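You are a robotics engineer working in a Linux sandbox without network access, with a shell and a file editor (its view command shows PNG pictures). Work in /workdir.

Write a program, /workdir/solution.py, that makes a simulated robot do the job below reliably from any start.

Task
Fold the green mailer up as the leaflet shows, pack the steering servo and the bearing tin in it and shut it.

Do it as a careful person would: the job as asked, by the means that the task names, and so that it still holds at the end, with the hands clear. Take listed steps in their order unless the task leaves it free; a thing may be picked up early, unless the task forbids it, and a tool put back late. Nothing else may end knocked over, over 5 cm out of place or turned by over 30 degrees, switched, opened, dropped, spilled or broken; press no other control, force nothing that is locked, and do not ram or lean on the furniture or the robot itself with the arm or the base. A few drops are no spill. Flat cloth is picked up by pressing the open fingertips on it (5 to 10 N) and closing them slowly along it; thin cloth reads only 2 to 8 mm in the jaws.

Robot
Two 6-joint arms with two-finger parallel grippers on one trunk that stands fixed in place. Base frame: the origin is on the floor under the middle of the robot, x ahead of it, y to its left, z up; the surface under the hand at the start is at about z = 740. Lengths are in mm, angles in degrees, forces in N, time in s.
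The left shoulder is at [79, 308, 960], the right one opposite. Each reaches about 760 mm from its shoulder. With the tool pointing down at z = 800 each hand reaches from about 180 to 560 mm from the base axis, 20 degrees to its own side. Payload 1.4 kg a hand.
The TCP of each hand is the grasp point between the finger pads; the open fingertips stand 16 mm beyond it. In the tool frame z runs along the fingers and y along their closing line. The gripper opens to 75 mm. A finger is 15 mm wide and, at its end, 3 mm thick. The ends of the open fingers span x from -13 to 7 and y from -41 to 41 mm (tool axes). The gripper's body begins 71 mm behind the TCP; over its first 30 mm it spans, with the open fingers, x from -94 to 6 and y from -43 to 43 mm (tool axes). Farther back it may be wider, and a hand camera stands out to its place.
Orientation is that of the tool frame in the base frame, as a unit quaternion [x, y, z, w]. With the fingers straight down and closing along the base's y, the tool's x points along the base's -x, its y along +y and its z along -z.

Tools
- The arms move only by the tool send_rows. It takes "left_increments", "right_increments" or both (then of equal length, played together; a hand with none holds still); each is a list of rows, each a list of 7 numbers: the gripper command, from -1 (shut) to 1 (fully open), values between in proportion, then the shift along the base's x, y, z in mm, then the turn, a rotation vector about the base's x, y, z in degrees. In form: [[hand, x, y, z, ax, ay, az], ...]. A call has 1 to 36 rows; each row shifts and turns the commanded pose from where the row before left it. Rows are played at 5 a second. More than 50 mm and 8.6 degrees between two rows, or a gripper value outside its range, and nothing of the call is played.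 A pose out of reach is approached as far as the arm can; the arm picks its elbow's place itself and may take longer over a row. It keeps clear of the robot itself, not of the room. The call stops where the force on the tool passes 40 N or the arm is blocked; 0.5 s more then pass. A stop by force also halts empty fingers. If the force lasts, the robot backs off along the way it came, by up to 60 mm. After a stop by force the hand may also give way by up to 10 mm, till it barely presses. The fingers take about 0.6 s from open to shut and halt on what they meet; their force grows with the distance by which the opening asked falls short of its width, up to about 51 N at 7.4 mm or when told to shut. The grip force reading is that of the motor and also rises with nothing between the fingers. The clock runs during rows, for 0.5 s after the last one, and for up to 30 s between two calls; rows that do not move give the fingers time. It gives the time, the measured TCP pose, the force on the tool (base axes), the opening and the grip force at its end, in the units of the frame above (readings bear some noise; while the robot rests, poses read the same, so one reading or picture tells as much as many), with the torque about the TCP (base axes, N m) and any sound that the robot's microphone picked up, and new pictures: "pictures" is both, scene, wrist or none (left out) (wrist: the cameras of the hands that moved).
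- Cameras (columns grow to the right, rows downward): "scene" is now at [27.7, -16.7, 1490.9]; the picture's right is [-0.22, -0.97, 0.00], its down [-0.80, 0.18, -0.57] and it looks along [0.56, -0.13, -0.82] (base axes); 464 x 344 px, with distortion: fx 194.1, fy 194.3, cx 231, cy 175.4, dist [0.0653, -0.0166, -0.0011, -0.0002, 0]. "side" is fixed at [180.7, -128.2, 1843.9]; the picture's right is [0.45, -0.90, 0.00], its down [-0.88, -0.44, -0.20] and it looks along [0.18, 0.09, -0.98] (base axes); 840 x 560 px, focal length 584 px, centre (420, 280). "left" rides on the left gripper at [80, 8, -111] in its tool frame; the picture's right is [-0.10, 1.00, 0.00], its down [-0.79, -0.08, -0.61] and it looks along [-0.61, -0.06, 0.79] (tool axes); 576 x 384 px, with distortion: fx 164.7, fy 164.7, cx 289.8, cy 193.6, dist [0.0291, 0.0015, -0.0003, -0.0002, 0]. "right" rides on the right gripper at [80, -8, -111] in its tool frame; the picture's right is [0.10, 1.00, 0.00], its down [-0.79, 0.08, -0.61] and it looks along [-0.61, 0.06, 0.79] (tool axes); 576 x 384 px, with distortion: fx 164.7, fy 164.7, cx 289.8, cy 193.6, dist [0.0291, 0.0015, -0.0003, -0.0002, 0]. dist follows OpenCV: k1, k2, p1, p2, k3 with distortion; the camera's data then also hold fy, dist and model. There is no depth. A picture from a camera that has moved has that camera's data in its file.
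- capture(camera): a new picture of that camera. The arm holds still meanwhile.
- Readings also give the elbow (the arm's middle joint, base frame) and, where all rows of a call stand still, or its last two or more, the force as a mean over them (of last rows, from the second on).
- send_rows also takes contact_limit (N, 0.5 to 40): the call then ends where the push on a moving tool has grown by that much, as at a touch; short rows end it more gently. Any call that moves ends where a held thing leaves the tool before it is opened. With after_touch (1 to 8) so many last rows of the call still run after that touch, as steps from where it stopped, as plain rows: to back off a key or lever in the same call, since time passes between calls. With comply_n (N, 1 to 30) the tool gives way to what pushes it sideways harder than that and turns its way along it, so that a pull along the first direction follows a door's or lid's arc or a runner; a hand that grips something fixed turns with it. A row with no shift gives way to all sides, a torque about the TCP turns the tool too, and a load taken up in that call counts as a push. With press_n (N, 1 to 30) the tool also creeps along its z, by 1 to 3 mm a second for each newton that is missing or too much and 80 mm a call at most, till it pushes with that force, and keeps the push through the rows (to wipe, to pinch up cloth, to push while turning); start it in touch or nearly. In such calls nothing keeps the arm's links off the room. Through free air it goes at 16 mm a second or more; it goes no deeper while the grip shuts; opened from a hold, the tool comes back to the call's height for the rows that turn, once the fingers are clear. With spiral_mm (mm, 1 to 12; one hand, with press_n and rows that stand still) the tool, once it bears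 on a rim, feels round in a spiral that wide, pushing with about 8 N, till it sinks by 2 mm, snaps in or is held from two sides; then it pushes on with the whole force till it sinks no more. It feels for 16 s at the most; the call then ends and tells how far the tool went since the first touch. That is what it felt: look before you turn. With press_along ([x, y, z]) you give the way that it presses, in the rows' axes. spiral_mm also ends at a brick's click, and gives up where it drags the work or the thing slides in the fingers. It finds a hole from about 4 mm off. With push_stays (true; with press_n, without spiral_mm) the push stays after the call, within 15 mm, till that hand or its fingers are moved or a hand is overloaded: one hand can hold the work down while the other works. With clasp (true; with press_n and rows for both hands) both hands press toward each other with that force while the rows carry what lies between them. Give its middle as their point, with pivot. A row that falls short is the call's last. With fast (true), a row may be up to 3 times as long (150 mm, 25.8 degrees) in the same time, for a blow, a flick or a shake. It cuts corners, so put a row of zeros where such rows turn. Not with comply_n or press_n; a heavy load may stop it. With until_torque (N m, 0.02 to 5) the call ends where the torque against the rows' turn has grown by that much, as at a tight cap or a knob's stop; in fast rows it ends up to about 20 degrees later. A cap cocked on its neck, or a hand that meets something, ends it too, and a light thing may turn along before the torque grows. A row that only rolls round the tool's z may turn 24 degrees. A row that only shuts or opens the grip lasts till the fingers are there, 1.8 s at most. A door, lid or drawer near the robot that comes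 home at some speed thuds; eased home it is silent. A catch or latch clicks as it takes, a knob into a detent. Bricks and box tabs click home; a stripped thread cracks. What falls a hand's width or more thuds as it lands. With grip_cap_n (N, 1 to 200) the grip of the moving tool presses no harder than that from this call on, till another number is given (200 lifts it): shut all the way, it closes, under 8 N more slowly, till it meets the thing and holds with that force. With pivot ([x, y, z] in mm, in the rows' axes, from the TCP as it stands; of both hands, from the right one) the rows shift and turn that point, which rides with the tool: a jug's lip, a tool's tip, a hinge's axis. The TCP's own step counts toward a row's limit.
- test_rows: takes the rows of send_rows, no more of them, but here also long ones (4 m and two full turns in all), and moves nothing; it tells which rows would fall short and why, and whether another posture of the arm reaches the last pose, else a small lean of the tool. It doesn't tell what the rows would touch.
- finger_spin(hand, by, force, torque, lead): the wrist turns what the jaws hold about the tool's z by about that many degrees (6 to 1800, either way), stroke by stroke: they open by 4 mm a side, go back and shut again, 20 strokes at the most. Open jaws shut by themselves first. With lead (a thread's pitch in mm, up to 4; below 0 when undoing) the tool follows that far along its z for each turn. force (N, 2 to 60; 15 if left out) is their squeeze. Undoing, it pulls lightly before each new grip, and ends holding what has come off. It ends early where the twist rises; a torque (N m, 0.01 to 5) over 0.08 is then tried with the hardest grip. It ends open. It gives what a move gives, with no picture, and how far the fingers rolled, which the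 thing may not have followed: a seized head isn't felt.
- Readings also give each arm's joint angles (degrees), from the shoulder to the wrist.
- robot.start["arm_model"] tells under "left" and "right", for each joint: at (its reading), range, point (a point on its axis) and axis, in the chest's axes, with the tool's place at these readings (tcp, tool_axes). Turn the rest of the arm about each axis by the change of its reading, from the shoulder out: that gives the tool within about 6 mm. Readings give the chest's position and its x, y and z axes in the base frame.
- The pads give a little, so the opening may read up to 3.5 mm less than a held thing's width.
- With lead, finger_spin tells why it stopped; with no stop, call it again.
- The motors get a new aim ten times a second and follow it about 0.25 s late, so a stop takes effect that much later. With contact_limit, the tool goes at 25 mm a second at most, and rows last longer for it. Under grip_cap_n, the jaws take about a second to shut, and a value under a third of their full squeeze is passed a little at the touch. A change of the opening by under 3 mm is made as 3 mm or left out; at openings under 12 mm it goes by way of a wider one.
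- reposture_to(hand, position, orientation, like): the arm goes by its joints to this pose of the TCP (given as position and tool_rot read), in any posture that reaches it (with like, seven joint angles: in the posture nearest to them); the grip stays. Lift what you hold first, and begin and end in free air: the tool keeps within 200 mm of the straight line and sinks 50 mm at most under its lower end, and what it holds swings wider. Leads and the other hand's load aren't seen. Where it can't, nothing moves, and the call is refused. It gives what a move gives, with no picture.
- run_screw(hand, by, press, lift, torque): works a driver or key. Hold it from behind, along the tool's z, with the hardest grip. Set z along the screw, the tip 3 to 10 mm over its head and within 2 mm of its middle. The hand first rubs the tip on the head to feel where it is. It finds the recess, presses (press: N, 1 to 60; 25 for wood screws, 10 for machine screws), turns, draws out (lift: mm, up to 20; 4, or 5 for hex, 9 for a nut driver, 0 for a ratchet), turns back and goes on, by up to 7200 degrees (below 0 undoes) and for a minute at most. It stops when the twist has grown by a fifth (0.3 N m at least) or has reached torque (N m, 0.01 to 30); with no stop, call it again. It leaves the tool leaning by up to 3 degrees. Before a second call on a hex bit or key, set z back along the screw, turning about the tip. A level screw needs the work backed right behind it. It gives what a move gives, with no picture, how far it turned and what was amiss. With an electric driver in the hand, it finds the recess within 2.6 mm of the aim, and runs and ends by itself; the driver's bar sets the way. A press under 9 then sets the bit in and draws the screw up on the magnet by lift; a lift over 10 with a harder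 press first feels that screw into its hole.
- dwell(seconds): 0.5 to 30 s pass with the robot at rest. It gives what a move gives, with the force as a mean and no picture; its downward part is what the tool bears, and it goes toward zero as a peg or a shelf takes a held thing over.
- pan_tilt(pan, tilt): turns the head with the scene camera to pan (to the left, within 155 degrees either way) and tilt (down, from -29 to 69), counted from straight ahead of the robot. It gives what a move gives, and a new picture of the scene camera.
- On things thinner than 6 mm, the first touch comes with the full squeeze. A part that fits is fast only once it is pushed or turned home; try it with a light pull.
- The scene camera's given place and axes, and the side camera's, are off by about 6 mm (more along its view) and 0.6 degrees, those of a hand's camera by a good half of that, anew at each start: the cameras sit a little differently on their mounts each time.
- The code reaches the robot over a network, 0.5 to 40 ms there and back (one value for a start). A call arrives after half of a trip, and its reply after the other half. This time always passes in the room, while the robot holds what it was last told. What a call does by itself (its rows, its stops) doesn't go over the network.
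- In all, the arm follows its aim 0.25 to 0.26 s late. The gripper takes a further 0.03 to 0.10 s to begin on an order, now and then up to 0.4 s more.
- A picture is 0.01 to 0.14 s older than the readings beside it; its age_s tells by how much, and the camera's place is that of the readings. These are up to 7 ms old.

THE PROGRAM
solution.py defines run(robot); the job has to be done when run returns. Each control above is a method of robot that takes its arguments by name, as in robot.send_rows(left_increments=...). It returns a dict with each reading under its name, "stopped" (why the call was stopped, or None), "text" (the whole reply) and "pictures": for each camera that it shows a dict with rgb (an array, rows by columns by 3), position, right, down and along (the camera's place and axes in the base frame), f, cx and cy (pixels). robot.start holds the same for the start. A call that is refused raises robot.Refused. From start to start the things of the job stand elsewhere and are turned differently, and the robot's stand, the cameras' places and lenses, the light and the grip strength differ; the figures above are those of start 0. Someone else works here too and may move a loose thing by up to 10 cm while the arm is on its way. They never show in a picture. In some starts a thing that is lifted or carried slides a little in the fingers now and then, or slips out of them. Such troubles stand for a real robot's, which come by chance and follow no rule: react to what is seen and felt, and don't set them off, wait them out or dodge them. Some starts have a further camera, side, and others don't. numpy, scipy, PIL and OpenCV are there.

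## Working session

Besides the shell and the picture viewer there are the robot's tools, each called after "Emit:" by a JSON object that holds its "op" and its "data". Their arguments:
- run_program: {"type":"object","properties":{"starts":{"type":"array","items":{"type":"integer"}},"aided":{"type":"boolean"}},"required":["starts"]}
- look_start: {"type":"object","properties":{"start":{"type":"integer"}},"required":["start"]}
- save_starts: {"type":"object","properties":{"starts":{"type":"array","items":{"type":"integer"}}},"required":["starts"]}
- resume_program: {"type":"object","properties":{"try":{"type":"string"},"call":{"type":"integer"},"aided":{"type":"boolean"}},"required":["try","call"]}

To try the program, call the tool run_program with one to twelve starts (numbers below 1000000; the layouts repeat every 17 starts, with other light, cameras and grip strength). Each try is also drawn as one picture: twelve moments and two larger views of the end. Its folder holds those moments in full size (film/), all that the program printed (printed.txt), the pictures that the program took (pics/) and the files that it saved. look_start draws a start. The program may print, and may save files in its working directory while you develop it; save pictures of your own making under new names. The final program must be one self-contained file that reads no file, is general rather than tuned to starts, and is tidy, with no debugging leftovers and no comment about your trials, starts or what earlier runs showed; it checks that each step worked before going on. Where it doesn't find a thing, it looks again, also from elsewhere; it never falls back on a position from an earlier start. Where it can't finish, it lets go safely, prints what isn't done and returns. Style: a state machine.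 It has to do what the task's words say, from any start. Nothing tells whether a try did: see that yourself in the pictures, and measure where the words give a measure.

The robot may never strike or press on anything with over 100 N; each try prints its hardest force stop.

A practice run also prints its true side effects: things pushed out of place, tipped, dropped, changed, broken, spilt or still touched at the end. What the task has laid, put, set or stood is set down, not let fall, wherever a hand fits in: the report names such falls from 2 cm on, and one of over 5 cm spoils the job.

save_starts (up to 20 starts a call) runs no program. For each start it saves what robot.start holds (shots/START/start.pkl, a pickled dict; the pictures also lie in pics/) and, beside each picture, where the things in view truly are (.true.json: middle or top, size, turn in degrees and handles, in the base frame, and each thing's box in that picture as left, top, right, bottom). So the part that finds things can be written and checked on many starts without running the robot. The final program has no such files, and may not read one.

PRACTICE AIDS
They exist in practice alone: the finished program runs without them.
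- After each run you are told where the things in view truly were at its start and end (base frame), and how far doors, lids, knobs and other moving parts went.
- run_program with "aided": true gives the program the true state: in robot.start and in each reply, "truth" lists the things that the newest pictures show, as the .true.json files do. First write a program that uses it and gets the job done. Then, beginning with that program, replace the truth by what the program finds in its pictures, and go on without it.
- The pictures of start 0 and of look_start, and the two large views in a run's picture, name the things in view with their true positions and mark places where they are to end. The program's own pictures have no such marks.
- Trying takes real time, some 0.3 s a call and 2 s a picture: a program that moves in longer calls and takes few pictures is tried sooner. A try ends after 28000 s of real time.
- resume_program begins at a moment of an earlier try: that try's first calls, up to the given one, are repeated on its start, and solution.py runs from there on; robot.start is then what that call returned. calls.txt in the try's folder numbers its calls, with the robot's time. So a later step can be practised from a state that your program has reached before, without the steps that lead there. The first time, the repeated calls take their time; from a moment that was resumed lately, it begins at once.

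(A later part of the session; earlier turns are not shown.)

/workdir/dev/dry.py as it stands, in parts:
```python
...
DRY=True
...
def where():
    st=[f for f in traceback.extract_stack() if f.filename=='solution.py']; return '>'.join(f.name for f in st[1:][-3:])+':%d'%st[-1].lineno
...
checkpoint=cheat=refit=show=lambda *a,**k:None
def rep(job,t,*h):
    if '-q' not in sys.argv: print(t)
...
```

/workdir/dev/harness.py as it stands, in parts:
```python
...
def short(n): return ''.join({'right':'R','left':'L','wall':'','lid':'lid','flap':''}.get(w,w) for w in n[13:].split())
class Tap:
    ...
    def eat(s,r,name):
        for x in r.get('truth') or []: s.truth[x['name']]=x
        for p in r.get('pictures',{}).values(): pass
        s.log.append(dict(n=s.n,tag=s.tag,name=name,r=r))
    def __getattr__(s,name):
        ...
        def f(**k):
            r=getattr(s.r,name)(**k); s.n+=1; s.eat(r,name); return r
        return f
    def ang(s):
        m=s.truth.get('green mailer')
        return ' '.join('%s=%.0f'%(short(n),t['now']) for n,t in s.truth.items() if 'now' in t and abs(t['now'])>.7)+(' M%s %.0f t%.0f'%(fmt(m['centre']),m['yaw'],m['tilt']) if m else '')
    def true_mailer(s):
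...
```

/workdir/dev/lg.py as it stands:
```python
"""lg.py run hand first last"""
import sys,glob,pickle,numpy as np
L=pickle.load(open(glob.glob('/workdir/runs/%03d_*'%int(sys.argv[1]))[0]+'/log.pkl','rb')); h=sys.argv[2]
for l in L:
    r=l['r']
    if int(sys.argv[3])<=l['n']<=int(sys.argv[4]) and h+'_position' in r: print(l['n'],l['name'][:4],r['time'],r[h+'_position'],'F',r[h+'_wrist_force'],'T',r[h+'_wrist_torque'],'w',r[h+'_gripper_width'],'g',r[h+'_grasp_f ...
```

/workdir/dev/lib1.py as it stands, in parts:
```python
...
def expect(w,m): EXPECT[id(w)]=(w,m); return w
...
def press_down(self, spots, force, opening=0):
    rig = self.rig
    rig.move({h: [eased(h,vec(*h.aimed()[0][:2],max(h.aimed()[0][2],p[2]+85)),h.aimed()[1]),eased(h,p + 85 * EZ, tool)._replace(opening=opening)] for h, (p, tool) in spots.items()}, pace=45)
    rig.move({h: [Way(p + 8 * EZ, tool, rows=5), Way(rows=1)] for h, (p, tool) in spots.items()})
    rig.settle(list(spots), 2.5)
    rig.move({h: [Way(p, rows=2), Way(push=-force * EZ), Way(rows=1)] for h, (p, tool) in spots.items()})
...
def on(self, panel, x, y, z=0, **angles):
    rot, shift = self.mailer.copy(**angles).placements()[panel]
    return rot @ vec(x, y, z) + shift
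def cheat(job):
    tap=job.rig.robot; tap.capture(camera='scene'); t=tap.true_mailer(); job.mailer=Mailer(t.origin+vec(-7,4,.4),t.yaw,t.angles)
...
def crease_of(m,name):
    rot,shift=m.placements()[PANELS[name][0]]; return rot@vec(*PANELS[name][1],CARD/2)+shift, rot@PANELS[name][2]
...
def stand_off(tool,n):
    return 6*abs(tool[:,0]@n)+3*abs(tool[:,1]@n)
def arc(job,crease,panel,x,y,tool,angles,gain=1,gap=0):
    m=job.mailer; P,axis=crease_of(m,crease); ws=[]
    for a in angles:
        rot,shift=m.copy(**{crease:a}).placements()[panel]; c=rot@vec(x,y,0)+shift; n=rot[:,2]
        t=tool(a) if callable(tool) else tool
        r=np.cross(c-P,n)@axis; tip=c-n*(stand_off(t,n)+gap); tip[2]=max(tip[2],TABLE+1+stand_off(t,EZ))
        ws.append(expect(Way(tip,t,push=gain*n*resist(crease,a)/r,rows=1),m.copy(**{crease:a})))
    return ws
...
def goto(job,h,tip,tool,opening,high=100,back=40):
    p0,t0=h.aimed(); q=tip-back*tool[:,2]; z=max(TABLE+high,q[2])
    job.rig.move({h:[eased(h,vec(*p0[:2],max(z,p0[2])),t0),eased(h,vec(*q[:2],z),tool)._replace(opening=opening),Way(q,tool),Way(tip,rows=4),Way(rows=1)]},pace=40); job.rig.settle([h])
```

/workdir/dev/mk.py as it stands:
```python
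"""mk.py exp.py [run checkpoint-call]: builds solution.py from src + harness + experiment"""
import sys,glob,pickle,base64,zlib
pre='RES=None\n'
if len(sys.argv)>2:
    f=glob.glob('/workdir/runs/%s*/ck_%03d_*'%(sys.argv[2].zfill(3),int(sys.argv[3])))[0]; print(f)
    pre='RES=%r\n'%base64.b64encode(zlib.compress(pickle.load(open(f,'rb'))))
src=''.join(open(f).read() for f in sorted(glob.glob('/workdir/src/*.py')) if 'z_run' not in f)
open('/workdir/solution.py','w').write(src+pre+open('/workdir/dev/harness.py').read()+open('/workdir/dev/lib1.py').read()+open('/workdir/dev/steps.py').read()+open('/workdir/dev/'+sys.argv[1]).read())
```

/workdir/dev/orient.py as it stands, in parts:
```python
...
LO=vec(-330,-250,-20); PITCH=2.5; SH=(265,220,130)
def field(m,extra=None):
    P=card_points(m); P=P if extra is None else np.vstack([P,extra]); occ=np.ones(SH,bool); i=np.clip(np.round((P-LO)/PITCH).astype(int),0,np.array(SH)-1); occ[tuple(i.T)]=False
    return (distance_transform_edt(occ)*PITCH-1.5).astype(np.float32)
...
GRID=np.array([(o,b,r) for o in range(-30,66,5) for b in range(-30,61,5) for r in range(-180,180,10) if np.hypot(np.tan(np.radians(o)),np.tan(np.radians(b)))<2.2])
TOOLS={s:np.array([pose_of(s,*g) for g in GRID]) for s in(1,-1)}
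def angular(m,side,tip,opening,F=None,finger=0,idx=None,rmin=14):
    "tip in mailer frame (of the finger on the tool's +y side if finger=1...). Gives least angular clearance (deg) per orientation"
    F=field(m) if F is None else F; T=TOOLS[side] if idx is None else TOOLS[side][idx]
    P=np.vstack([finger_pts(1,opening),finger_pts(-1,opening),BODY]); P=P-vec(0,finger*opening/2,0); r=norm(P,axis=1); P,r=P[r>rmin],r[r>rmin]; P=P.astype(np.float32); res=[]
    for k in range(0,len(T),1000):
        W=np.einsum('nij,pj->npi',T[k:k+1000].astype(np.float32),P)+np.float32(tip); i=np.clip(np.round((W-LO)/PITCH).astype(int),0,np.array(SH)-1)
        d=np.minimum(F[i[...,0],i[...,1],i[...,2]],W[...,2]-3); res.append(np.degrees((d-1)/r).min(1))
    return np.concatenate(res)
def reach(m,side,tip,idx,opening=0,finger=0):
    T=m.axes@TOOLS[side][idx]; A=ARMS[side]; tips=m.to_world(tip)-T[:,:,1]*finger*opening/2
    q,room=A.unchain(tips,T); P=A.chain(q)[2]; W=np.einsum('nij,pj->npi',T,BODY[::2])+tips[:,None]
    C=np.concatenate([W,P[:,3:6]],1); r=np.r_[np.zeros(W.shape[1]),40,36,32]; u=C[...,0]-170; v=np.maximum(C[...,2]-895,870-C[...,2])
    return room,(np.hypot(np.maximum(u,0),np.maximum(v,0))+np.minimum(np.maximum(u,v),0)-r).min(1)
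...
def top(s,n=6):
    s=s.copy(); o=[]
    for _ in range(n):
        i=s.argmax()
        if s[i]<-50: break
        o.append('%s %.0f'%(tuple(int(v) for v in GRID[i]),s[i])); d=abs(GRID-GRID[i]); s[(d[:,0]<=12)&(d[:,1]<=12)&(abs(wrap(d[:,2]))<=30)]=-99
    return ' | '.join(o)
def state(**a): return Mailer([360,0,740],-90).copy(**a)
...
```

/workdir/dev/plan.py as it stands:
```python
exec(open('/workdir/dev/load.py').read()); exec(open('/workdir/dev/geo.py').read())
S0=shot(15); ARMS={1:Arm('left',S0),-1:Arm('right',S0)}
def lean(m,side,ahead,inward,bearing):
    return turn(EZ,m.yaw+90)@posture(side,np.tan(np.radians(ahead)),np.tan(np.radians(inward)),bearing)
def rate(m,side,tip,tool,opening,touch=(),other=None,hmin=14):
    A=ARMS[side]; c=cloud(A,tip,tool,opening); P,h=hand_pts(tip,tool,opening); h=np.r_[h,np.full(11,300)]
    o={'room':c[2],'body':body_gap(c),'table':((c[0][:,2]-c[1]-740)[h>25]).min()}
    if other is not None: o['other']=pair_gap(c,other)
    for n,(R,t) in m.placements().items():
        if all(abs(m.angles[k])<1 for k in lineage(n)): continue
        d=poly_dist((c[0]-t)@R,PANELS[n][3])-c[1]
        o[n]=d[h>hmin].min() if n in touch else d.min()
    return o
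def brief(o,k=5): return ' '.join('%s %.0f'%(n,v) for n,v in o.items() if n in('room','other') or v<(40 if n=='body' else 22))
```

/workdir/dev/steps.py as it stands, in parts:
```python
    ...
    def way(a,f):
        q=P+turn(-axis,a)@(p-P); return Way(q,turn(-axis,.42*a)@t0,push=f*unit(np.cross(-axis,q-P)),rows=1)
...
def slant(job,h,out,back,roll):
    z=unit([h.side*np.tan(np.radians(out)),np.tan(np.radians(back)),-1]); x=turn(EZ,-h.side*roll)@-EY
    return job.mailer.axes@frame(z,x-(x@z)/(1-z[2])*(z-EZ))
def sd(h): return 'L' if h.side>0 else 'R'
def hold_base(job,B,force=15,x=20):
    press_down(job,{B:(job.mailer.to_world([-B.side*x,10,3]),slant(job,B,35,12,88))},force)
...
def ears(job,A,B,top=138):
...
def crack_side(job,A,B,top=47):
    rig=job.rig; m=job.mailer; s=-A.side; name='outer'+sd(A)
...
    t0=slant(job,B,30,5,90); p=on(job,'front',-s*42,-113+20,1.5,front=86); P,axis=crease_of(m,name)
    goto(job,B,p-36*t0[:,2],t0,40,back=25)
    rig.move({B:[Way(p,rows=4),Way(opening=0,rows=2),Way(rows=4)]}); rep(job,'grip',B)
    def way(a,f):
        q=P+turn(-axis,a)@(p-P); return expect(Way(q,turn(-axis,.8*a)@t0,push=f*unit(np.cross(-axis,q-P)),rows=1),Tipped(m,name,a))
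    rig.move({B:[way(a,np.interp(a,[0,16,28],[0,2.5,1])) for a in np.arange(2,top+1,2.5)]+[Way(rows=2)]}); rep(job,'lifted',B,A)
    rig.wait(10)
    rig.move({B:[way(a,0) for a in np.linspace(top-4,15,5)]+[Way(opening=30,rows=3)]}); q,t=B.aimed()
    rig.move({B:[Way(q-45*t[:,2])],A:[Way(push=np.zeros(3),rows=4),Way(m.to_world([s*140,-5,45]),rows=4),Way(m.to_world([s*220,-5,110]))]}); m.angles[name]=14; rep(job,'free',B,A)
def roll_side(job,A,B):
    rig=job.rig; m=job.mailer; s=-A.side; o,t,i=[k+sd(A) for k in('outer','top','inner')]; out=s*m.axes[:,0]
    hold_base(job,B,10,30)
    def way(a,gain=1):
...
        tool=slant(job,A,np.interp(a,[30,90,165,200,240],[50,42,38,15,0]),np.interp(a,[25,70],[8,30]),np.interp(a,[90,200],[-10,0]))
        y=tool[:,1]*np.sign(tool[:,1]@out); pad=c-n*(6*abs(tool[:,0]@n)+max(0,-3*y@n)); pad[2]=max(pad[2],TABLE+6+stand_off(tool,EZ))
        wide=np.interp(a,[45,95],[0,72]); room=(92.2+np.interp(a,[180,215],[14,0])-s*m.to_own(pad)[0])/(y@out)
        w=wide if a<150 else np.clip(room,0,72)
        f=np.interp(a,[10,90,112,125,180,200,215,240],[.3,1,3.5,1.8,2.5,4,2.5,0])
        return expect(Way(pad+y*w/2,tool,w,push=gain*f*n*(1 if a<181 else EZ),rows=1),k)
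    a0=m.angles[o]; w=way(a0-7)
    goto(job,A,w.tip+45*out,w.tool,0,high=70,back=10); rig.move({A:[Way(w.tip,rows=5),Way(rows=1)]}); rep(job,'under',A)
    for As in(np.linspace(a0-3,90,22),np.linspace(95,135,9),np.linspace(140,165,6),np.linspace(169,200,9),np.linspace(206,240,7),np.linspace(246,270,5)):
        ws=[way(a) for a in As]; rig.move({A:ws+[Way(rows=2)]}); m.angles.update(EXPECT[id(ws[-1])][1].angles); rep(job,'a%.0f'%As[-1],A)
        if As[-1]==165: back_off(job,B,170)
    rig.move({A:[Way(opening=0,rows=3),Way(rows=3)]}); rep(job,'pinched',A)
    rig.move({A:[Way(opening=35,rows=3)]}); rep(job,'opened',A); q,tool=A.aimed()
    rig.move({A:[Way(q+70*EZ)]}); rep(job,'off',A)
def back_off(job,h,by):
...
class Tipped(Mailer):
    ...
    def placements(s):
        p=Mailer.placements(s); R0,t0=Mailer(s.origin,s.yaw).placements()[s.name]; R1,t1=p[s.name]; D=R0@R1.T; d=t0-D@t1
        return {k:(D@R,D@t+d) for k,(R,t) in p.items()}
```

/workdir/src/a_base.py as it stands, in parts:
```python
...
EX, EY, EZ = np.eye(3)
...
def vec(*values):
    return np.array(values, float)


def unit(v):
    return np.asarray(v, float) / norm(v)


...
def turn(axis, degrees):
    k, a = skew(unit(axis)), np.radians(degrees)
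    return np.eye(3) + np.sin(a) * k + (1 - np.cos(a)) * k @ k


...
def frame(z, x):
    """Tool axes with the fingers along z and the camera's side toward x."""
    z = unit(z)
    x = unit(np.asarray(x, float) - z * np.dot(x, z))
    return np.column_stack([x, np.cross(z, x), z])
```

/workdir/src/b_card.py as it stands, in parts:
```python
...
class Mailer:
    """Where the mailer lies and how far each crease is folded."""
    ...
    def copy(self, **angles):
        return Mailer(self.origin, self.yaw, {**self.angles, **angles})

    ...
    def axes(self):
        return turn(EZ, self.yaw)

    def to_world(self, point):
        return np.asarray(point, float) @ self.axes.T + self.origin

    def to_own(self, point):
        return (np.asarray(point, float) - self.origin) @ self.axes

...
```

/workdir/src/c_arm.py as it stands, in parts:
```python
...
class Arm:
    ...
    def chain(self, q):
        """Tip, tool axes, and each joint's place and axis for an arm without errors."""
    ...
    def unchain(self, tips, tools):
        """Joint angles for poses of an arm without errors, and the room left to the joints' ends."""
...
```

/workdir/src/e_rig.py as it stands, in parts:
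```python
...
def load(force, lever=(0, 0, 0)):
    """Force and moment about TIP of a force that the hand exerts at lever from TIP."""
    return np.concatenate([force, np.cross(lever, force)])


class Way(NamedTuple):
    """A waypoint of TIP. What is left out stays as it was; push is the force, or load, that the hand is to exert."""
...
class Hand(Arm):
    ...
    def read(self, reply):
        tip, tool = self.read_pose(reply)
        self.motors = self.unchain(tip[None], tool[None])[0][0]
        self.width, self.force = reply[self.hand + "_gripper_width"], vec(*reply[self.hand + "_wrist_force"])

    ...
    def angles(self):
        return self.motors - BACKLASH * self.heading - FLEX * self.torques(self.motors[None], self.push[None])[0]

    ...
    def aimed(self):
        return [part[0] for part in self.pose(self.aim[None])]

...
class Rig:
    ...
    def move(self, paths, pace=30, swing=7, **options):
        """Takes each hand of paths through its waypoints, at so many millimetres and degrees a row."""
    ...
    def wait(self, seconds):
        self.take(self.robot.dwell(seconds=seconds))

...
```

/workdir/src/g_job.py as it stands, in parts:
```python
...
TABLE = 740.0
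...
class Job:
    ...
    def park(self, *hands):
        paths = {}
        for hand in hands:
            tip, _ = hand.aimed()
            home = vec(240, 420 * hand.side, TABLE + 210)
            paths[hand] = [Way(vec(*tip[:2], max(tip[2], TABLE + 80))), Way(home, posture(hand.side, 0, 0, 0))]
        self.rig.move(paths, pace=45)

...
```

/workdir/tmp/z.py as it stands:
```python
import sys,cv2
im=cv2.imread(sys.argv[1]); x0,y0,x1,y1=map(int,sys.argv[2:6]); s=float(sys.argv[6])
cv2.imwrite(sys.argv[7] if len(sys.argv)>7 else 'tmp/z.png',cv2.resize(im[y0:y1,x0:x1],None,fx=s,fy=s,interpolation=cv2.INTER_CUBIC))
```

```bash
cd /workdir
ls runs/037_start15/*.pkl; python3 - <<'E'
s=open('dev/steps.py').read()
a=s.index("    rig.move({B:[way(a,0) for a in np.linspace(top-4,15,5)]"); b=s.index("def roll_side")
s=s[:a]+'''    rig.move({B:[way(a,0) for a in np.linspace(top-4,20,5)]})
    rig.move({A:[Way(push=np.zeros(3),rows=4),Way(m.to_world([s*160,-25,45]),rows=3),Way(m.to_world([s*240,-25,110]))]})
    rig.move({B:[way(a,0) for a in np.linspace(16,0,5)]+[Way(p+5*m.axes[:,1],rows=2),Way(opening=30,rows=3)]}); q,t=B.aimed()
    rig.move({B:[Way(q-45*t[:,2])]}); m.angles[name]=14; rep(job,'free',B,A)
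def right_back(job,A):
    rig=job.rig; m=job.mailer; s=-A.side; tool=slant(job,A,55,-5,-10); name='wing'+sd(A); a0=m.angles['back']
    ways=lambda As,gain=1,gap=0: arc(job,'back',name,s*103,168,tool,As,gain,gap)
    w=ways([min(a0,72)-4],0,3)[0]; out=s*m.axes[:,0]*55
    rig.move({A:[Way(w.tip+out+vec(-40,0,30),tool,0),Way(w.tip+out),Way(w.tip,rows=4)]+ways(np.arange(72,101,4),.3)+[Way(rows=2)]}); rep(job,'pushed',A)
    ws=ways(np.arange(96,71,-4),0); rig.move({A:ws+[Way(ws[-1].tip+out)]}); m.angles['back']=84; rep(job,'off',A)
'''+s[b:]
s=s.replace("def roll_side(job,A,B):","def roll_side(job,A,B,first=False):").replace("    hold_base(job,B,10,30)\n","    hold_base(job,B,10,30)\n    if first: right_back(job,A)\n")
s=s.replace("np.interp(a,[180,215],[14,0])","np.interp(a,[180,215,245,270],[14,8,6,0])")
s=s.replace("pad[2]=max(pad[2],TABLE+6+stand_off(tool,EZ))","pad[2]=max(pad[2]-np.interp(a,[215,240,255],[0,4,0]),TABLE+6+stand_off(tool,EZ))")
s=s.replace("""rig.move({A:[Way(opening=35,rows=3)]}); rep(job,'opened',A); q,tool=A.aimed()
    rig.move({A:[Way(q+70*EZ)]})""","""q,tool=A.aimed(); rig.move({A:[Way(q,opening=20,rows=2),Way(q-18*out,opening=70,rows=4)]}); rep(job,'opened',A)
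    rig.move({A:[Way(q-18*out+75*EZ-15*m.axes[:,1])]})""")
open('dev/steps.py','w').write(s)
E
cat > dev/x20.py <<'E'
def experiment(job):
    L,R=job.left,job.right
    roll_side(job,R,L,True); job.park(L,R); cheat(job); checkpoint(job,'rollR')
    crack_side(job,L,R); job.park(L,R); cheat(job); checkpoint(job,'crackL')
    roll_side(job,L,R); job.park(L,R); cheat(job); checkpoint(job,'rollL')
E
python3 dev/mk.py x20.py 37 295 && python3 dev/dry.py -q | grep -v 'L.front_earL 7@.$' | grep -v 'outer. [012]@'
```

```text
runs/037_start15/ck_295_crackR.pkl
runs/037_start15/ck_330_rollR.pkl
runs/037_start15/log.pkl
/workdir/runs/037_start15/ck_295_crackR.pkl
   roll_side>right_back:944 n28 L.back 3@25; L.lid -1@25; L.tuck -30@25; L.front_earL 7@0; L.wingL 0@25; R.wingR 0@20
   roll_side>right_back:945 n9 L.back 5@0; L.lid 0@0; L.tuck -19@0; L.front_earL 7@0; L.wingL 3@0; R.wingR 0@2
   roll_side>back_off:967 n10 L.front_earL 7@0; pair 31@2
   roll_side:961 n9 R.outerR 7@6; R.front_earR 5@6
   crack_side:931 n10 R.front 2@5
   crack_side:934 n21 R.front 0@10
   crack_side:936 n5 R.front 0@0
   crack_side:938 n10 R.front 1@0
   roll_side>hold_base>press_down:743 n6 R.topR 7@4; R.innerR 7@4
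   roll_side>hold_base>press_down:745 n6 R.outerR 7@1; R.topR 2@1; R.innerR 1@1; R.front_earR 7@1
   roll_side>goto:803 n16 R.outerR 7@0; R.topR 2@0; R.innerR 1@0; R.front_earR 7@0
   roll_side:959 n6 L.innerL 6@4; R.outerR 7@0; R.topR 2@0; R.innerR 1@0; R.front_earR 7@0
   roll_side:961 n24 R.outerR 7@0; R.topR 2@0; R.innerR 1@0; R.front_earR 7@0
   roll_side:961 n11 R.outerR 7@0; R.topR 2@0; R.innerR 1@0; R.front_earR 7@0
   roll_side:961 n8 R.outerR 7@0; R.topR 2@0; R.innerR 1@0; R.front_earR 7@0
   roll_side>back_off:967 n10 R.outerR 7@0; R.topR 2@0; R.innerR 1@0; R.front_earR 7@0; pair 38@2
```

```bash
cd /workdir && cat >> dev/steps.py <<'E'
def side_wall(job,A,B,top=47):
    rig=job.rig; m=job.mailer; s=-A.side; o,t,i=[k+sd(A) for k in('outer','top','inner')]; out=s*m.axes[:,0]
    press_down(job,{A:(m.to_world([s*128,-10,3]),slant(job,A,46,35,-15))},19)
    t0=slant(job,B,32,6,90); p=on(job,'front',-s*49,-113+20,1.5); P,axis=crease_of(m,o)
    goto(job,B,p-36*t0[:,2],t0,40,back=25)
    q=on(job,'front',-s*49,-113+20,1.5,front=88)
    rig.move({B:[Way(p,rows=4),Way(q,opening=0,rows=3),Way(rows=3)]}); m.angles['front']=88; p=q; rep(job,'grip',B)
    def way(a,f):
        q=P+turn(-axis,a)@(p-P); return expect(Way(q,turn(-axis,.8*a)@t0,push=f*unit(np.cross(-axis,q-P)),rows=1),Tipped(m,o,a))
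    rig.move({B:[way(a,np.interp(a,[0,16,28],[0,3,2])) for a in np.arange(2,top+1,2.5)]+[Way(rows=2)]}); rep(job,'lifted',B,A)
    rig.wait(6)
    rig.move({B:[way(a,0) for a in np.linspace(top-4,24,5)]})
    rig.move({A:[Way(push=np.zeros(3),rows=4),Way(m.to_world([s*170,-25,45]),rows=3),Way(m.to_world([s*220,-10,110]))]})
    rig.move({B:[way(a,0) for a in np.linspace(20,0,6)]+[Way(push=-8*EZ),Way(rows=1)]}); m.angles[o]=14; rep(job,'down',B)
    if not DRY:
        cheat(job); m=job.mailer; out=s*m.axes[:,0]
    tool=slant(job,A,55,-5,-10); name='wing'+sd(A)
    ways=lambda As,gain=1,gap=0: arc(job,'back',name,s*103,168,tool,As,gain,gap)
    w=ways([min(m.angles['back'],76)-6],0,3)[0]
    rig.move({A:[Way(w.tip+60*out,tool,0),Way(w.tip,rows=4)]+ways(np.arange(72,97,4),.3)+[Way(rows=2)]}); rep(job,'pushed',A)
    ws=ways(np.arange(92,75,-4),0); rig.move({A:ws+[Way(ws[-1].tip+70*out)]}); m.angles['back']=86; rep(job,'off',A)
    def way(a,gain=1):
        k=m.copy(**{o:min(a,91),t:np.clip(a-91,0,90),i:max(a-181,0)}); rot,shift=k.placements()[i]; n=rot[:,2]; c=rot@vec(s*197,-8,0)+shift
        tool=slant(job,A,np.interp(a,[30,90,165,200,240],[50,42,35,15,0]),np.interp(a,[25,70],[8,30]),np.interp(a,[90,200],[-10,0]))
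        y=tool[:,1]*np.sign(tool[:,1]@out); pad=c-n*(6*abs(tool[:,0]@n)+max(0,-3*y@n)); pad[2]=max(pad[2]-np.interp(a,[215,240,255],[0,4,0]),TABLE+6+stand_off(tool,EZ))
        wide=np.interp(a,[45,95],[0,72]); room=(92.2+np.interp(a,[180,215,245,270],[14,8,6,0])-s*m.to_own(pad)[0])/(y@out)
        w=wide if a<150 else np.clip(room,0,72)
        f=np.interp(a,[10,90,112,125,180,200,215,240],[.3,1,3.5,1.8,2.5,4,2.5,0])
        return expect(Way(pad+y*w/2,tool,w,push=gain*f*n*(1 if a<181 else EZ),rows=1),k)
    a0=m.angles[o]; w=way(a0-7)
    rig.move({A:[Way(w.tip+50*out+70*EZ,w.tool),Way(w.tip+45*out+4*EZ),Way(w.tip+38*out,rows=2)]}); rig.move({A:[Way(w.tip,rows=5),Way(rows=1)]}); rep(job,'under',A)
    for As in(np.linspace(a0-3,90,22),np.linspace(95,165,15),np.linspace(169,200,9),np.linspace(206,245,8),np.linspace(250,270,4)):
        ws=[way(a) for a in As]; rig.move({A:ws+[Way(rows=2)]}); m.angles.update(EXPECT[id(ws[-1])][1].angles); rep(job,'a%.0f'%As[-1],A)
    rig.move({A:[Way(opening=0,rows=3),Way(rows=3)]}); rep(job,'pinched',A)
    q,tool=A.aimed(); rig.move({A:[Way(q,opening=20,rows=2),Way(q-8*out,opening=50,rows=4)]}); rep(job,'opened',A)
    rig.move({A:[Way(q-8*out+65*EZ-20*m.axes[:,1])]}); rep(job,'off',A)
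    q,t=B.aimed(); rig.move({B:[Way(push=np.zeros(3),rows=2),Way(opening=25,rows=3),Way(q-45*t[:,2])]})
E
python3 - <<'E'
s=open('/workdir/dev/harness.py').read()
s=s.replace("""        return ' '.join('%s=%.0f'%(short(n),t['now']) for n,t in s.truth.items() if 'now' in t and abs(t['now'])>.7)+""","""        last=s.__dict__.setdefault('last',{}); ch={n:t['now'] for n,t in s.truth.items() if 'now' in t and abs(t['now']-last.get(n,0))>1.5}; last.update(ch)
        return ' '.join('%s=%.0f'%(short(n),v) for n,v in ch.items())+""")
s=s.replace("s.n+=1; s.eat(r,name); return r","s.n+=1; s.eat(r,name); [print('   sound',s.n,k,v) for k,v in r.items() if k!='text' and ('sound' in k or 'hear' in k or 'click' in k+str(v)[:200])]; return r")
open('/workdir/dev/harness.py','w').write(s)
E
cat > dev/x20.py <<'E'
def experiment(job):
    L,R=job.left,job.right
    side_wall(job,R,L); job.park(L,R); cheat(job); checkpoint(job,'rollR')
    side_wall(job,L,R); job.park(L,R); cheat(job); checkpoint(job,'rollL')
E
python3 dev/mk.py x20.py 35 277 && python3 dev/dry.py -q | sed -E 's/[LR].front [0-9]@[0-9]+;?//; s/[LR].(outer|top|inner|front_ear). [0-7]@[0-9]+;?//g' | grep '@'
```

```text
/workdir/runs/035_start15/ck_277_earsL.pkl
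   side_wall:985 n5  L.front_earL 8@0
   side_wall:993 n18  R.wingR 0@11
   side_wall:994 n8  R.wingR 0@1
   side_wall:1006 n10    pair 38@6
   side_wall:1006 n6      pair 40@0
   side_wall:1008 n6      pair 38@5
   side_wall:1009 n3  R.body 22@2; pair 35@1
   side_wall:1010 n7  pair 21@1
   park:651 n15 R.body 22@0
   side_wall:985 n5  R.outerR 8@0;   R.front_earR 8@0
   side_wall:993 n18 L.wingL 0@11; 
   side_wall:994 n8 L.wingL 0@2; 
   side_wall:1009 n3  pair 42@2
   side_wall:1010 n7  R.innerR 8@2; pair 27@1
```

```bash
cd /workdir && python3 - <<'E'
s=open('dev/steps.py').read()
s=s.replace("rig.move({A:[Way(q-8*out+65*EZ-20*m.axes[:,1])]}); rep(job,'off',A)","rig.move({A:[Way(q-5*out+60*EZ-15*m.axes[:,1]),Way(q+110*out+70*EZ-15*m.axes[:,1],slant(job,A,15,15,0))]}); rep(job,'off',A)")
open('dev/steps.py','w').write(s)
E
python3 dev/mk.py x20.py 35 277 && python3 dev/dry.py -q | sed -E 's/[LR].front [0-9]@[0-9]+;?//; s/[LR].(outer|top|inner|front_ear). [0-7]@[0-9]+;?//g' | grep '@' | grep -E '1009|1010|park'
```

```text
/workdir/runs/035_start15/ck_277_earsL.pkl
   side_wall:1009 n7  pair 37@1
   side_wall:1009 n7  pair 45@0
   side_wall:1010 n7  R.innerR 8@2
```

Emit:
{"op": "resume_program", "data": {"try": "035_start15", "call": 277, "aided": true}}

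```text
start 15: the program ran to its end; ended at 580 s after 33 calls; force stops 0; side effects: px mailer front is still touched; px mailer right side is still touched; px mailer right inner is still touched; picture: runs/038_start15/film.png
truly, at the start (base frame, mm): green mailer middle [364.0, -44.0, 741.0], turned -73.0 degrees; steering servo middle [481.0, 223.0, 750.0], turned -75.0 degrees; green mailer inside top [367.0, -43.0, 743.0], turned -73.0 degrees; bearing tin middle [467.0, -410.0, 748.0], turned -74.0 degrees; green mailer left outer wall middle [328.0, 71.0, 741.0], turned to -0.0 degrees (shut 90.0, open 0.0); green mailer left wall top middle [318.0, 102.0, 741.0], turned to 0.0 degrees (shut 90.0, open 0.0); green mailer left inner wall middle [308.0, 133.0, 741.0], turned to 0.0 degrees (shut 90.0, open 0.0); green mailer left back ear middle [409.0, 86.0, 741.0], turned to 0.0 degrees (shut 90.0, open 0.0); green mailer left front ear middle [252.0, 37.0, 741.0], turned to -0.0 degrees (shut 90.0, open 0.0); green mailer back wall middle [443.0, -19.0, 741.0], turned to -0.0 degrees (shut 90.0, open 0.0); green mailer front wall middle [284.0, -69.0, 741.0], turned to 0.0 degrees (shut 90.0, open 0.0); green mailer left lid wing middle [492.0, 102.0, 741.0], turned to 0.0 degrees (shut 90.0, open 0.0); green mailer lid middle [521.0, 5.0, 741.0], turned to -0.0 degrees (shut 90.0, open 0.0); green mailer right outer wall middle [400.0, -159.0, 741.0], turned to -0.0 degrees (shut 90.0, open 0.0); green mailer right back ear middle [475.0, -126.0, 741.0], turned to 0.0 degrees (shut 90.0, open 0.0); green mailer right front ear middle [318.0, -175.0, 741.0], turned to -0.0 degrees (shut 90.0, open 0.0)
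truly, at the end (base frame, mm): green mailer middle [405.0, -2.0, 741.0], turned -88.0 degrees; steering servo middle [432.0, 280.0, 750.0], turned -169.0 degrees; green mailer inside top [409.0, -2.0, 743.0], turned -88.0 degrees; bearing tin middle [467.0, -410.0, 748.0], turned -74.0 degrees; green mailer right inner wall middle [407.0, -85.0, 774.0], turned to 106.7 degrees (shut 90.0, open 0.0); green mailer right outer wall middle [407.0, -93.0, 771.0], turned to 89.7 degrees (shut 90.0, open 0.0); green mailer right front ear middle [375.0, -91.0, 771.0], turned to 89.5 degrees (shut 90.0, open 0.0); green mailer right wall top middle [407.0, -90.0, 802.0], turned to 69.7 degrees (shut 90.0, open 0.0); green mailer left front ear middle [370.0, 86.0, 771.0], turned to 85.8 degrees (shut 90.0, open 0.0); green mailer right back ear middle [441.0, -89.0, 772.0], turned to 89.4 degrees (shut 90.0, open 0.0); green mailer front wall middle [348.0, -4.0, 771.0], turned to 85.3 degrees (shut 90.0, open 0.0); green mailer left outer wall middle [401.0, 118.0, 742.0], turned to 0.9 degrees (shut 90.0, open 0.0); green mailer left back ear middle [436.0, 88.0, 772.0], turned to 84.2 degrees (shut 90.0, open 0.0); green mailer right lid wing middle [469.0, -102.0, 853.0], turned to 1.5 degrees (shut 90.0, open 0.0); green mailer back wall middle [462.0, -1.0, 771.0], turned to 83.9 degrees (shut 90.0, open 0.0); green mailer left wall top middle [400.0, 151.0, 742.0], turned to -0.2 degrees (shut 90.0, open 0.0)
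truly, parts that move: green mailer left outer wall turns from 90 (shut) to 0 (open) degrees: -0 at the start, -0 to 0.9 on the way, 0.9 at the end; green mailer left wall top turns from 90 (shut) to 0 (open) degrees: 0 at the start, -0.2 to 0 on the way, -0.2 at the end; green mailer left inner wall turns from 90 (shut) to 0 (open) degrees: 0 at the start, -0.3 to 0 on the way, -0.3 at the end; green mailer left back ear turns from 90 (shut) to 0 (open) degrees: 0 at the start, 0 to 84.3 on the way, 84.2 at the end; green mailer left front ear turns from 90 (shut) to 0 (open) degrees: -0 at the start, -0 to 85.8 on the way, 85.8 at the end; green mailer back wall turns from 90 (shut) to 0 (open) degrees: -0 at the start, -0 to 83.9 on the way, 83.9 at the end; green mailer front wall turns from 90 (shut) to 0 (open) degrees: 0 at the start, 0 to 89.1 on the way, 85.3 at the end; green mailer left lid wing turns from 90 (shut) to 0 (open) degrees: 0 at the start, 0 to 1.2 on the way, 1.1 at the end
285 grip  L(-51,-60,40) e(-2,-5,-0) r(-1,0,-0) F(-2,-5,2) w3 | Lbackear=84 Lfrontear=86 back=71 front=86 lid=4 Rbackear=83 Rfrontear=84 M(401,-4,742) -89 t0
288 lifted  L(10,-60,125) e(-14,-4,-5) r(-1,3,0) F(-10,-4,-5) w3 R(124,-9,3) e(-4,1,0) r(-0,1,1) F(2,0,17) w0 | Router=41 M(401,-26,801) -89 t41
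293 down  L(-51,-57,41) e(-2,-2,0) r(-1,-0,-0) F(-0,-0,13) w3 | Router=20 M(404,-2,742) -89 t0
296 pushed  R(105,50,115) e(2,3,-1) r(1,0,-0) F(1,5,-0) w0 | front=89 lid=6 Router=18 Rlidwing=5 M(403,-3,745) -89 t4
298 off  R(175,90,113) e(2,4,2) r(1,0,-1) F(-2,-6,1) w0 | back=84 front=86 Rlidwing=2 M(404,-3,742) -89 t0
301 under  R(196,-9,20) e(1,-1,-2) r(-0,-0,0) F(4,3,-2) w0 | lid=4 M(404,-3,742) -89 t0
303 a90  R(120,-7,87) e(-1,2,1) r(0,0,0) F(1,3,-0) w64 | back=82 Router=85 Rbackear=88 Rfrontear=89 Rinner=5 Rtop=6 M(404,-3,742) -89 t0
305 a165  R(76,-7,56) e(0,-1,-1) r(-0,-0,0) F(3,-3,4) w71 | Router=90 Rbackear=90 Rinner=12 Rtop=63 M(404,-3,742) -89 t0
307 a200  R(72,-8,41) e(-1,-2,-3) r(-1,0,0) F(2,-2,3) w60 | Rinner=30 Rtop=83 M(404,-3,742) -89 t0
309 a245  R(77,-5,28) e(-4,3,5) r(0,1,0) F(1,-1,4) w35 | back=84 Rinner=56 Rtop=90 M(404,-3,742) -89 t0
Traceback (most recent call last):
  File "solution.py", line 734, in run
    experiment(job)
    ~~~~~~~~~~^^^^^
  File "solution.py", line 1013, in experiment
    side_wall(job,R,L); job.park(L,R); cheat(job); checkpoint(job,'rollR')
    ~~~~~~~~~^^^^^^^^^
  File "solution.py", line 1006, in side_wall
    ws=[way(a) for a in As]; rig.move({A:ws+[Way(rows=2)]}); m.angles.update(EXPECT[id(ws[-1])][1].angles); rep(job,'a%.0f'%As[-1],A)
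                             ~~~~~~~~^^^^^^^^^^^^^^^^^^^^^^
  File "solution.py", line 568, in move
    self.take(self.robot.send_rows(**parts, **options))
    ~~~~~~~~~^^^^^^^^^^^^^^^^^^^^^^^^^^^^^^^^^^^^^^^^^^
  File "solution.py", line 555, in take
    raise Trouble(reply["stopped"] or short[0])
<run_path>.Trouble: stopped in row 6 (right hand): the held thing left the tool; the commanded pose is now the measured one
```

```bash
cd /workdir && python3 dev/lg.py 38 right 308 312; python3 - <<'E'
import pickle
L=pickle.load(open('/workdir/runs/038_start15/log.pkl','rb')); print(L[-1]['r']['text'][:1500]); print([k for k in L[-1]['r']])
E
```

```text
308 send 577.5 [384.6, -57.4, 796.6] F [-1.2, -0.9, 3.5] T [-0.01, 0.06, 0.04] w 35.4 g 0.5 {} 
310 send 580.4 [387.7, -68.7, 795.2] F [0.0, 0.3, -0.4] T [-0.07, 0.0, -0.02] w 13.3 g 0.1 {} stopped in row 6 (right hand): the held thing left
time: 580.4
left_position: [344.1, 60.4, 792.0]
left_tool_rot: [0.669, 0.69, -0.174, 0.213]
left_wrist_force: [-0.8, 0.1, 2.5]
left_mean force: [-0.98, 0.41, 12.85]
left_wrist_torque: [0.16, -0.07, 0.07]
left_gripper_width: 2.6
left_grasp_force: 57.5
left_joint angles: [34.6, 23.7, 0.0, 124.7, 9.3, 66.6, -48.9]
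left_elbow: [163.8, 227.9, 1202.0]
right_position: [387.7, -68.7, 795.2]
right_tool_rot: [-0.003, 0.948, 0.03, 0.316]
right_wrist_force: [0.0, 0.3, -0.4]
right_mean force: [-0.5, 1.65, 5.19]
right_wrist_torque: [-0.07, 0.0, -0.02]
right_gripper_width: 13.3
right_grasp_force: 0.1
right_joint angles: [40.0, 24.8, 0.0, 125.3, -2.0, 109.8, 33.9]
right_elbow: [160.0, -216.0, 1200.1]
right joints allow a turn about the tool's z of: [80.0, -160.0]
chest position: [0.1, 0.1, 959.9]
chest axes: [[1.0, 0.0, 0.0001], [0.0, 1.0, 0.0], [-0.0001, 0.0, 1.0]]
head pan, tilt: [-12.8, 62.3]
stopped in row 6 (right hand): the held thing left the tool; the commanded pose is now the measured one
['stopped', 'text', 'time', 'left_position', 'left_tool_rot', 'left_wrist_force', 'left_mean force', 'left_wrist_torque', 'left_gripper_width', 'left_grasp_force', 'left_joint angles', 'left_elbow', 'right_position', 'right_tool_rot', 'right_wrist_force', 'right_mean force', 'right_wrist_torque', 'right_gripper_width', 'right_grasp_force', 'right_joint angles', 'right_elbow', "right joints allow a turn about the tool's z of", 'chest position', 'chest axes', 'head pan, tilt', 'stopped in row 6 (right hand)', 'truth', 'pictures']
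```

```bash
cd /workdir && python3 tmp/z.py runs/038_start15/film.png 640 600 1280 1000 1.3 tmp/b.png
```

```text
(no output)
```

View /workdir/tmp/b.png

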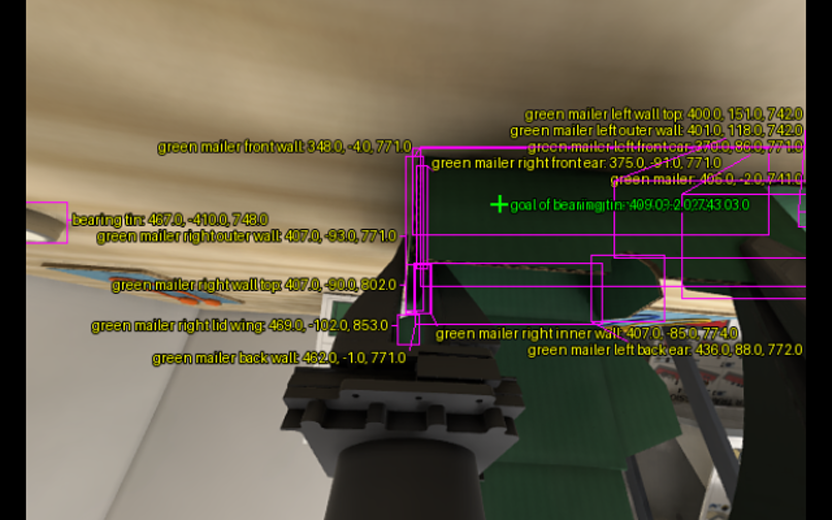

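```bash
cd /workdir
cat >> dev/orient.py <<'E'
def full(ms,side,tip,opening=0,finger=0,rmin=14,xs=(400,),sel=None):
    "score with arm links against the card too, over several mailer states"
    Fs=[field(m) for m in ms]; m=ms[0]; c=np.min([angular(m,side,tip,opening,F,finger,rmin=rmin) for F in Fs],0)
    if sel is not None: c=np.where(sel(GRID.T),c,-99)
    idx=np.where(c>min(1,c.max()-4))[0]; s=np.full(len(GRID),-99.); s[idx]=c[idx]
    for x in xs:
        k=Mailer([x,0,740],m.yaw,m.angles); room,body=reach(k,side,tip,idx,opening,finger)
        T=k.axes@TOOLS[side][idx]; A=ARMS[side]; P=A.chain(A.unchain(k.to_world(tip)-T[:,:,1]*finger*opening/2,T)[0])[2]
        C=k.to_own(np.stack([P[:,5],P[:,4],P[:,3],(P[:,3]+P[:,4])/2,(P[:,2]+3*P[:,3])/4],1)); i=np.clip(np.round((C-LO)/PITCH).astype(int),0,np.array(SH)-1)
        link=np.min([(F[i[...,0],i[...,1],i[...,2]]-[32,36,40,36,45]).min(1) for F in Fs],0)
        s[idx]=np.min([s[idx],room*1.2,body/2.5,link/3],0)
    return s
BOX=dict(front=86,back=88,lid=3,**{k+s:90 for k in('outer','top','inner','front_ear','back_ear') for s in'RL'})
E
cat > tmp/o1.py <<'E'
exec(open('/workdir/dev/orient.py').read())
ms=[state(**BOX),state(**{**BOX,'back':91,'lid':18}),state(**{**BOX,'wingL':90,'back':91,'lid':15})]
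for tip in [(-20,10,3),(0,10,3),(0,25,3),(-20,25,3),(15,0,3)]:
    print(tip,top(full(ms[:2],1,vec(*tip),rmin=30),4)); print('   wing90',top(full(ms,1,vec(*tip),rmin=30),4))
E
python3 tmp/o1.py
```

```text
(-20, 10, 3) (-30, 40, -50) 0 | (-15, 35, -60) 0 | (-15, 40, -20) 0 | (-10, 45, 20) 0
   wing90 (-30, 40, -50) 0 | (-10, 45, 0) 0 | (-5, 25, 110) 0 | (-5, 45, -50) 0
(0, 10, 3) (-30, 40, -50) 0 | (-15, 35, -60) 0 | (-15, 40, -20) 0 | (-10, 45, 30) 0
   wing90 (-30, 40, -50) 0 | (-15, 35, -60) 0 | (-10, 45, 0) 0 | (-5, 50, 40) 0
(0, 25, 3) (-10, 45, -40) 0 | (0, 35, 90) 0 | (0, 40, 0) 0 | (0, 50, 90) 0
   wing90 (-10, 50, -60) 0 | (0, 35, 90) 0 | (0, 50, 90) 0 | (15, 50, 90) 0
(-20, 25, 3) (25, 25, 100) 0 | (-10, 45, -40) 0 | (-5, 40, 60) 0 | (0, 40, 0) 0
   wing90 (25, 25, 100) 0 | (-5, 40, 60) 0 | (5, 25, 110) 0 | (10, 50, 60) 0
(15, 0, 3) (25, 20, 100) 2 | (10, 20, 90) 1 | (0, 40, 0) 1 | (-30, 25, -60) 0
   wing90 (25, 20, 100) 2 | (10, 20, 90) 1 | (0, 40, 0) 1 | (-30, 40, -50) 0
```

```bash
cd /workdir && cat > tmp/o1.py <<'E'
exec(open('/workdir/dev/orient.py').read())
ms=[state(**{**BOX,'wingL':90,'back':90,'lid':5})]
for tip in [(-20,10,3),(0,10,3),(0,25,3),(10,15,3),(20,0,3)]:
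    print(tip,top(full(ms,1,vec(*tip),rmin=30),4))
m=state(**{**BOX,'wingL':90,'wingR':90})
for tip in [(-35,4,12),(0,4,12),(35,4,12),(0,-10,12)]:
  for w in (32,47):
    print('pack',tip,w,top(full([m],1,vec(*tip),w,rmin=30),5))
E
python3 tmp/o1.py
```

```text
(-20, 10, 3) (0, 40, 0) 3 | (20, 15, 90) 2 | (5, 15, 90) 2 | (-15, 40, 0) 2
(0, 10, 3) (0, 40, 0) 3 | (20, 15, 90) 3 | (-15, 40, 0) 2 | (15, 40, 0) 2
(0, 25, 3) (15, 25, 90) 3 | (40, 25, 100) 2 | (0, 45, 0) 1 | (-30, 40, -50) 0
(10, 15, 3) (0, 40, 0) 3 | (35, 20, 90) 1 | (20, 15, 90) 1 | (-15, 40, 0) 1
(20, 0, 3) (0, 35, 0) 3 | (20, 20, 90) 2 | (40, 20, 90) 2 | (15, 35, 0) 2
pack (-35, 4, 12) 32 (0, 10, 90) 5 | (-10, 35, 0) 5 | (15, 10, 100) 4 | (-30, 40, -10) 3 | (5, 35, 20) 2
pack (-35, 4, 12) 47 (-10, 35, 0) 5 | (5, 10, 90) 4 | (-25, 40, -10) 3 | (20, 10, 100) 2 | (0, -5, 140) -1
pack (0, 4, 12) 32 (-5, 35, 0) 6 | (10, 35, 0) 5 | (25, 10, 90) 4 | (-15, 20, -70) 2 | (-20, 40, -10) 2
pack (0, 4, 12) 47 (-5, 35, 0) 6 | (10, 35, 0) 5 | (25, 10, 90) 4 | (-20, 40, -10) 2 | (25, 40, 10) 2
pack (35, 4, 12) 32 (10, 35, 0) 5 | (30, 40, 10) 3 | (-5, 35, -20) 2 | (-5, 20, -70) 2 | (35, 10, 100) 1
pack (35, 4, 12) 47 (10, 35, 0) 5 | (25, 40, 10) 3 | (35, 10, 100) 1 | (30, -10, 150) -3 | (-5, 10, -80) -7
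pack (0, -10, 12) 32 (0, 30, 0) 6 | (20, 5, 100) 3 | (-20, 30, -10) 3 | (20, 30, 10) 3 | (35, 0, 110) 1
pack (0, -10, 12) 47 (0, 30, 0) 6 | (-20, 30, -10) 2 | (20, 30, 10) 2 | (15, 0, 90) -2 | (-15, 0, -90) -19
```

```bash
cd /workdir && cat > tmp/o2.py <<'E'
exec(open('/workdir/dev/orient.py').read())
for side in(-1,1):
 s=-side
 for cam in(1,-1):
  for g in(0,15,30,45):
    out=''
    for lid,phi in[(0,0),(0,20),(0,40),(0,60),(0,80),(0,100),(20,100),(40,100),(58,108)]:
        m=Mailer([400,0,740],-90).copy(**{**BOX,'wingL':90,'wingR':90,'lid':lid,'tuck':phi}); R_,t=m.placements()['tuck']
        tip=R_@vec(s*52,247,1.5)+t; z=R_@vec(-s*np.cos(np.radians(g)),-np.sin(np.radians(g)),0); tool=frame(z,cam*R_[:,1])
        o=rate(m,side,tip,tool,3,touch=('tuck',),hmin=45); q=ARMS[side].unchain(tip[None],tool[None])[0][0]; o.pop('tuck'); rm=o.pop('room'); k=min(o,key=o.get)
        out+=' %3.0f%s'%(rm,'/'+k[:5]+'%.0f'%o[k] if o[k]<6 else '')
    print(side,'up' if cam>0 else 'dn',g,out)
E
python3 tmp/o2.py
```

```text
-1 up 0  -60/lid1 -44/lid0 -24/lid0  -4/lid0   7/lid0   7/lid0   6/lid0  -2/lid0 -12/table-19
-1 up 15   -3   2   8  16  15/wingR3  -3/wingR0 -26/wingR0 -46/table-2 -65/table-55
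-1 up 30    9  10  14  18  11 -14/wingR2 -42/wingR2 -63/table-22 -78/table-81
-1 up 45   11  11  13  18   8 -24/wingR3 -54/wingR3 -72/table-37 -82/table-108
-1 dn 0    7   8   8   7   1  -4/wingR2 -19/wingR2 -15/wingR2 -46/table-11
-1 dn 15   17  20  24  27   4 -19/wingR1 -43/wingR1 -32/table-17 -27/table-63
-1 dn 30   31  37  43  28   4 -28/wingR3 -54/wingR3 -67/table-50 -113/table-126
-1 dn 45   34  54  47  29   7 -32/body1 -59/wingR2 -70/table-78 -112/table-161
1 up 0  -60/lid1 -44/lid0 -24/lid0  -4/lid0   7/lid0   7/lid0   6/lid0  -2/lid0 -12/table-19
1 up 15   -3   2   8  16  15/wingL3  -3/wingL0 -26/wingL0 -46/table-2 -65/table-55
1 up 30    9  10  14  18  11 -14/wingL2 -42/wingL2 -63/table-22 -78/table-81
1 up 45   11  11  13  18   8 -24/wingL3 -54/wingL3 -72/table-37 -82/table-108
1 dn 0    7   8   9   7   1  -5/wingL2 -19/wingL2 -15/wingL2 -46/table-11
1 dn 15   17  21  24  27   4 -19/wingL1 -43/wingL1 -32/table-18 -27/table-63
1 dn 30   31  37  43  28   4 -28/wingL3 -54/wingL3 -67/table-50 -113/table-126
1 dn 45   34  54  47  29   6 -32/body1 -59/wingL2 -70/table-78 -112/table-161
```

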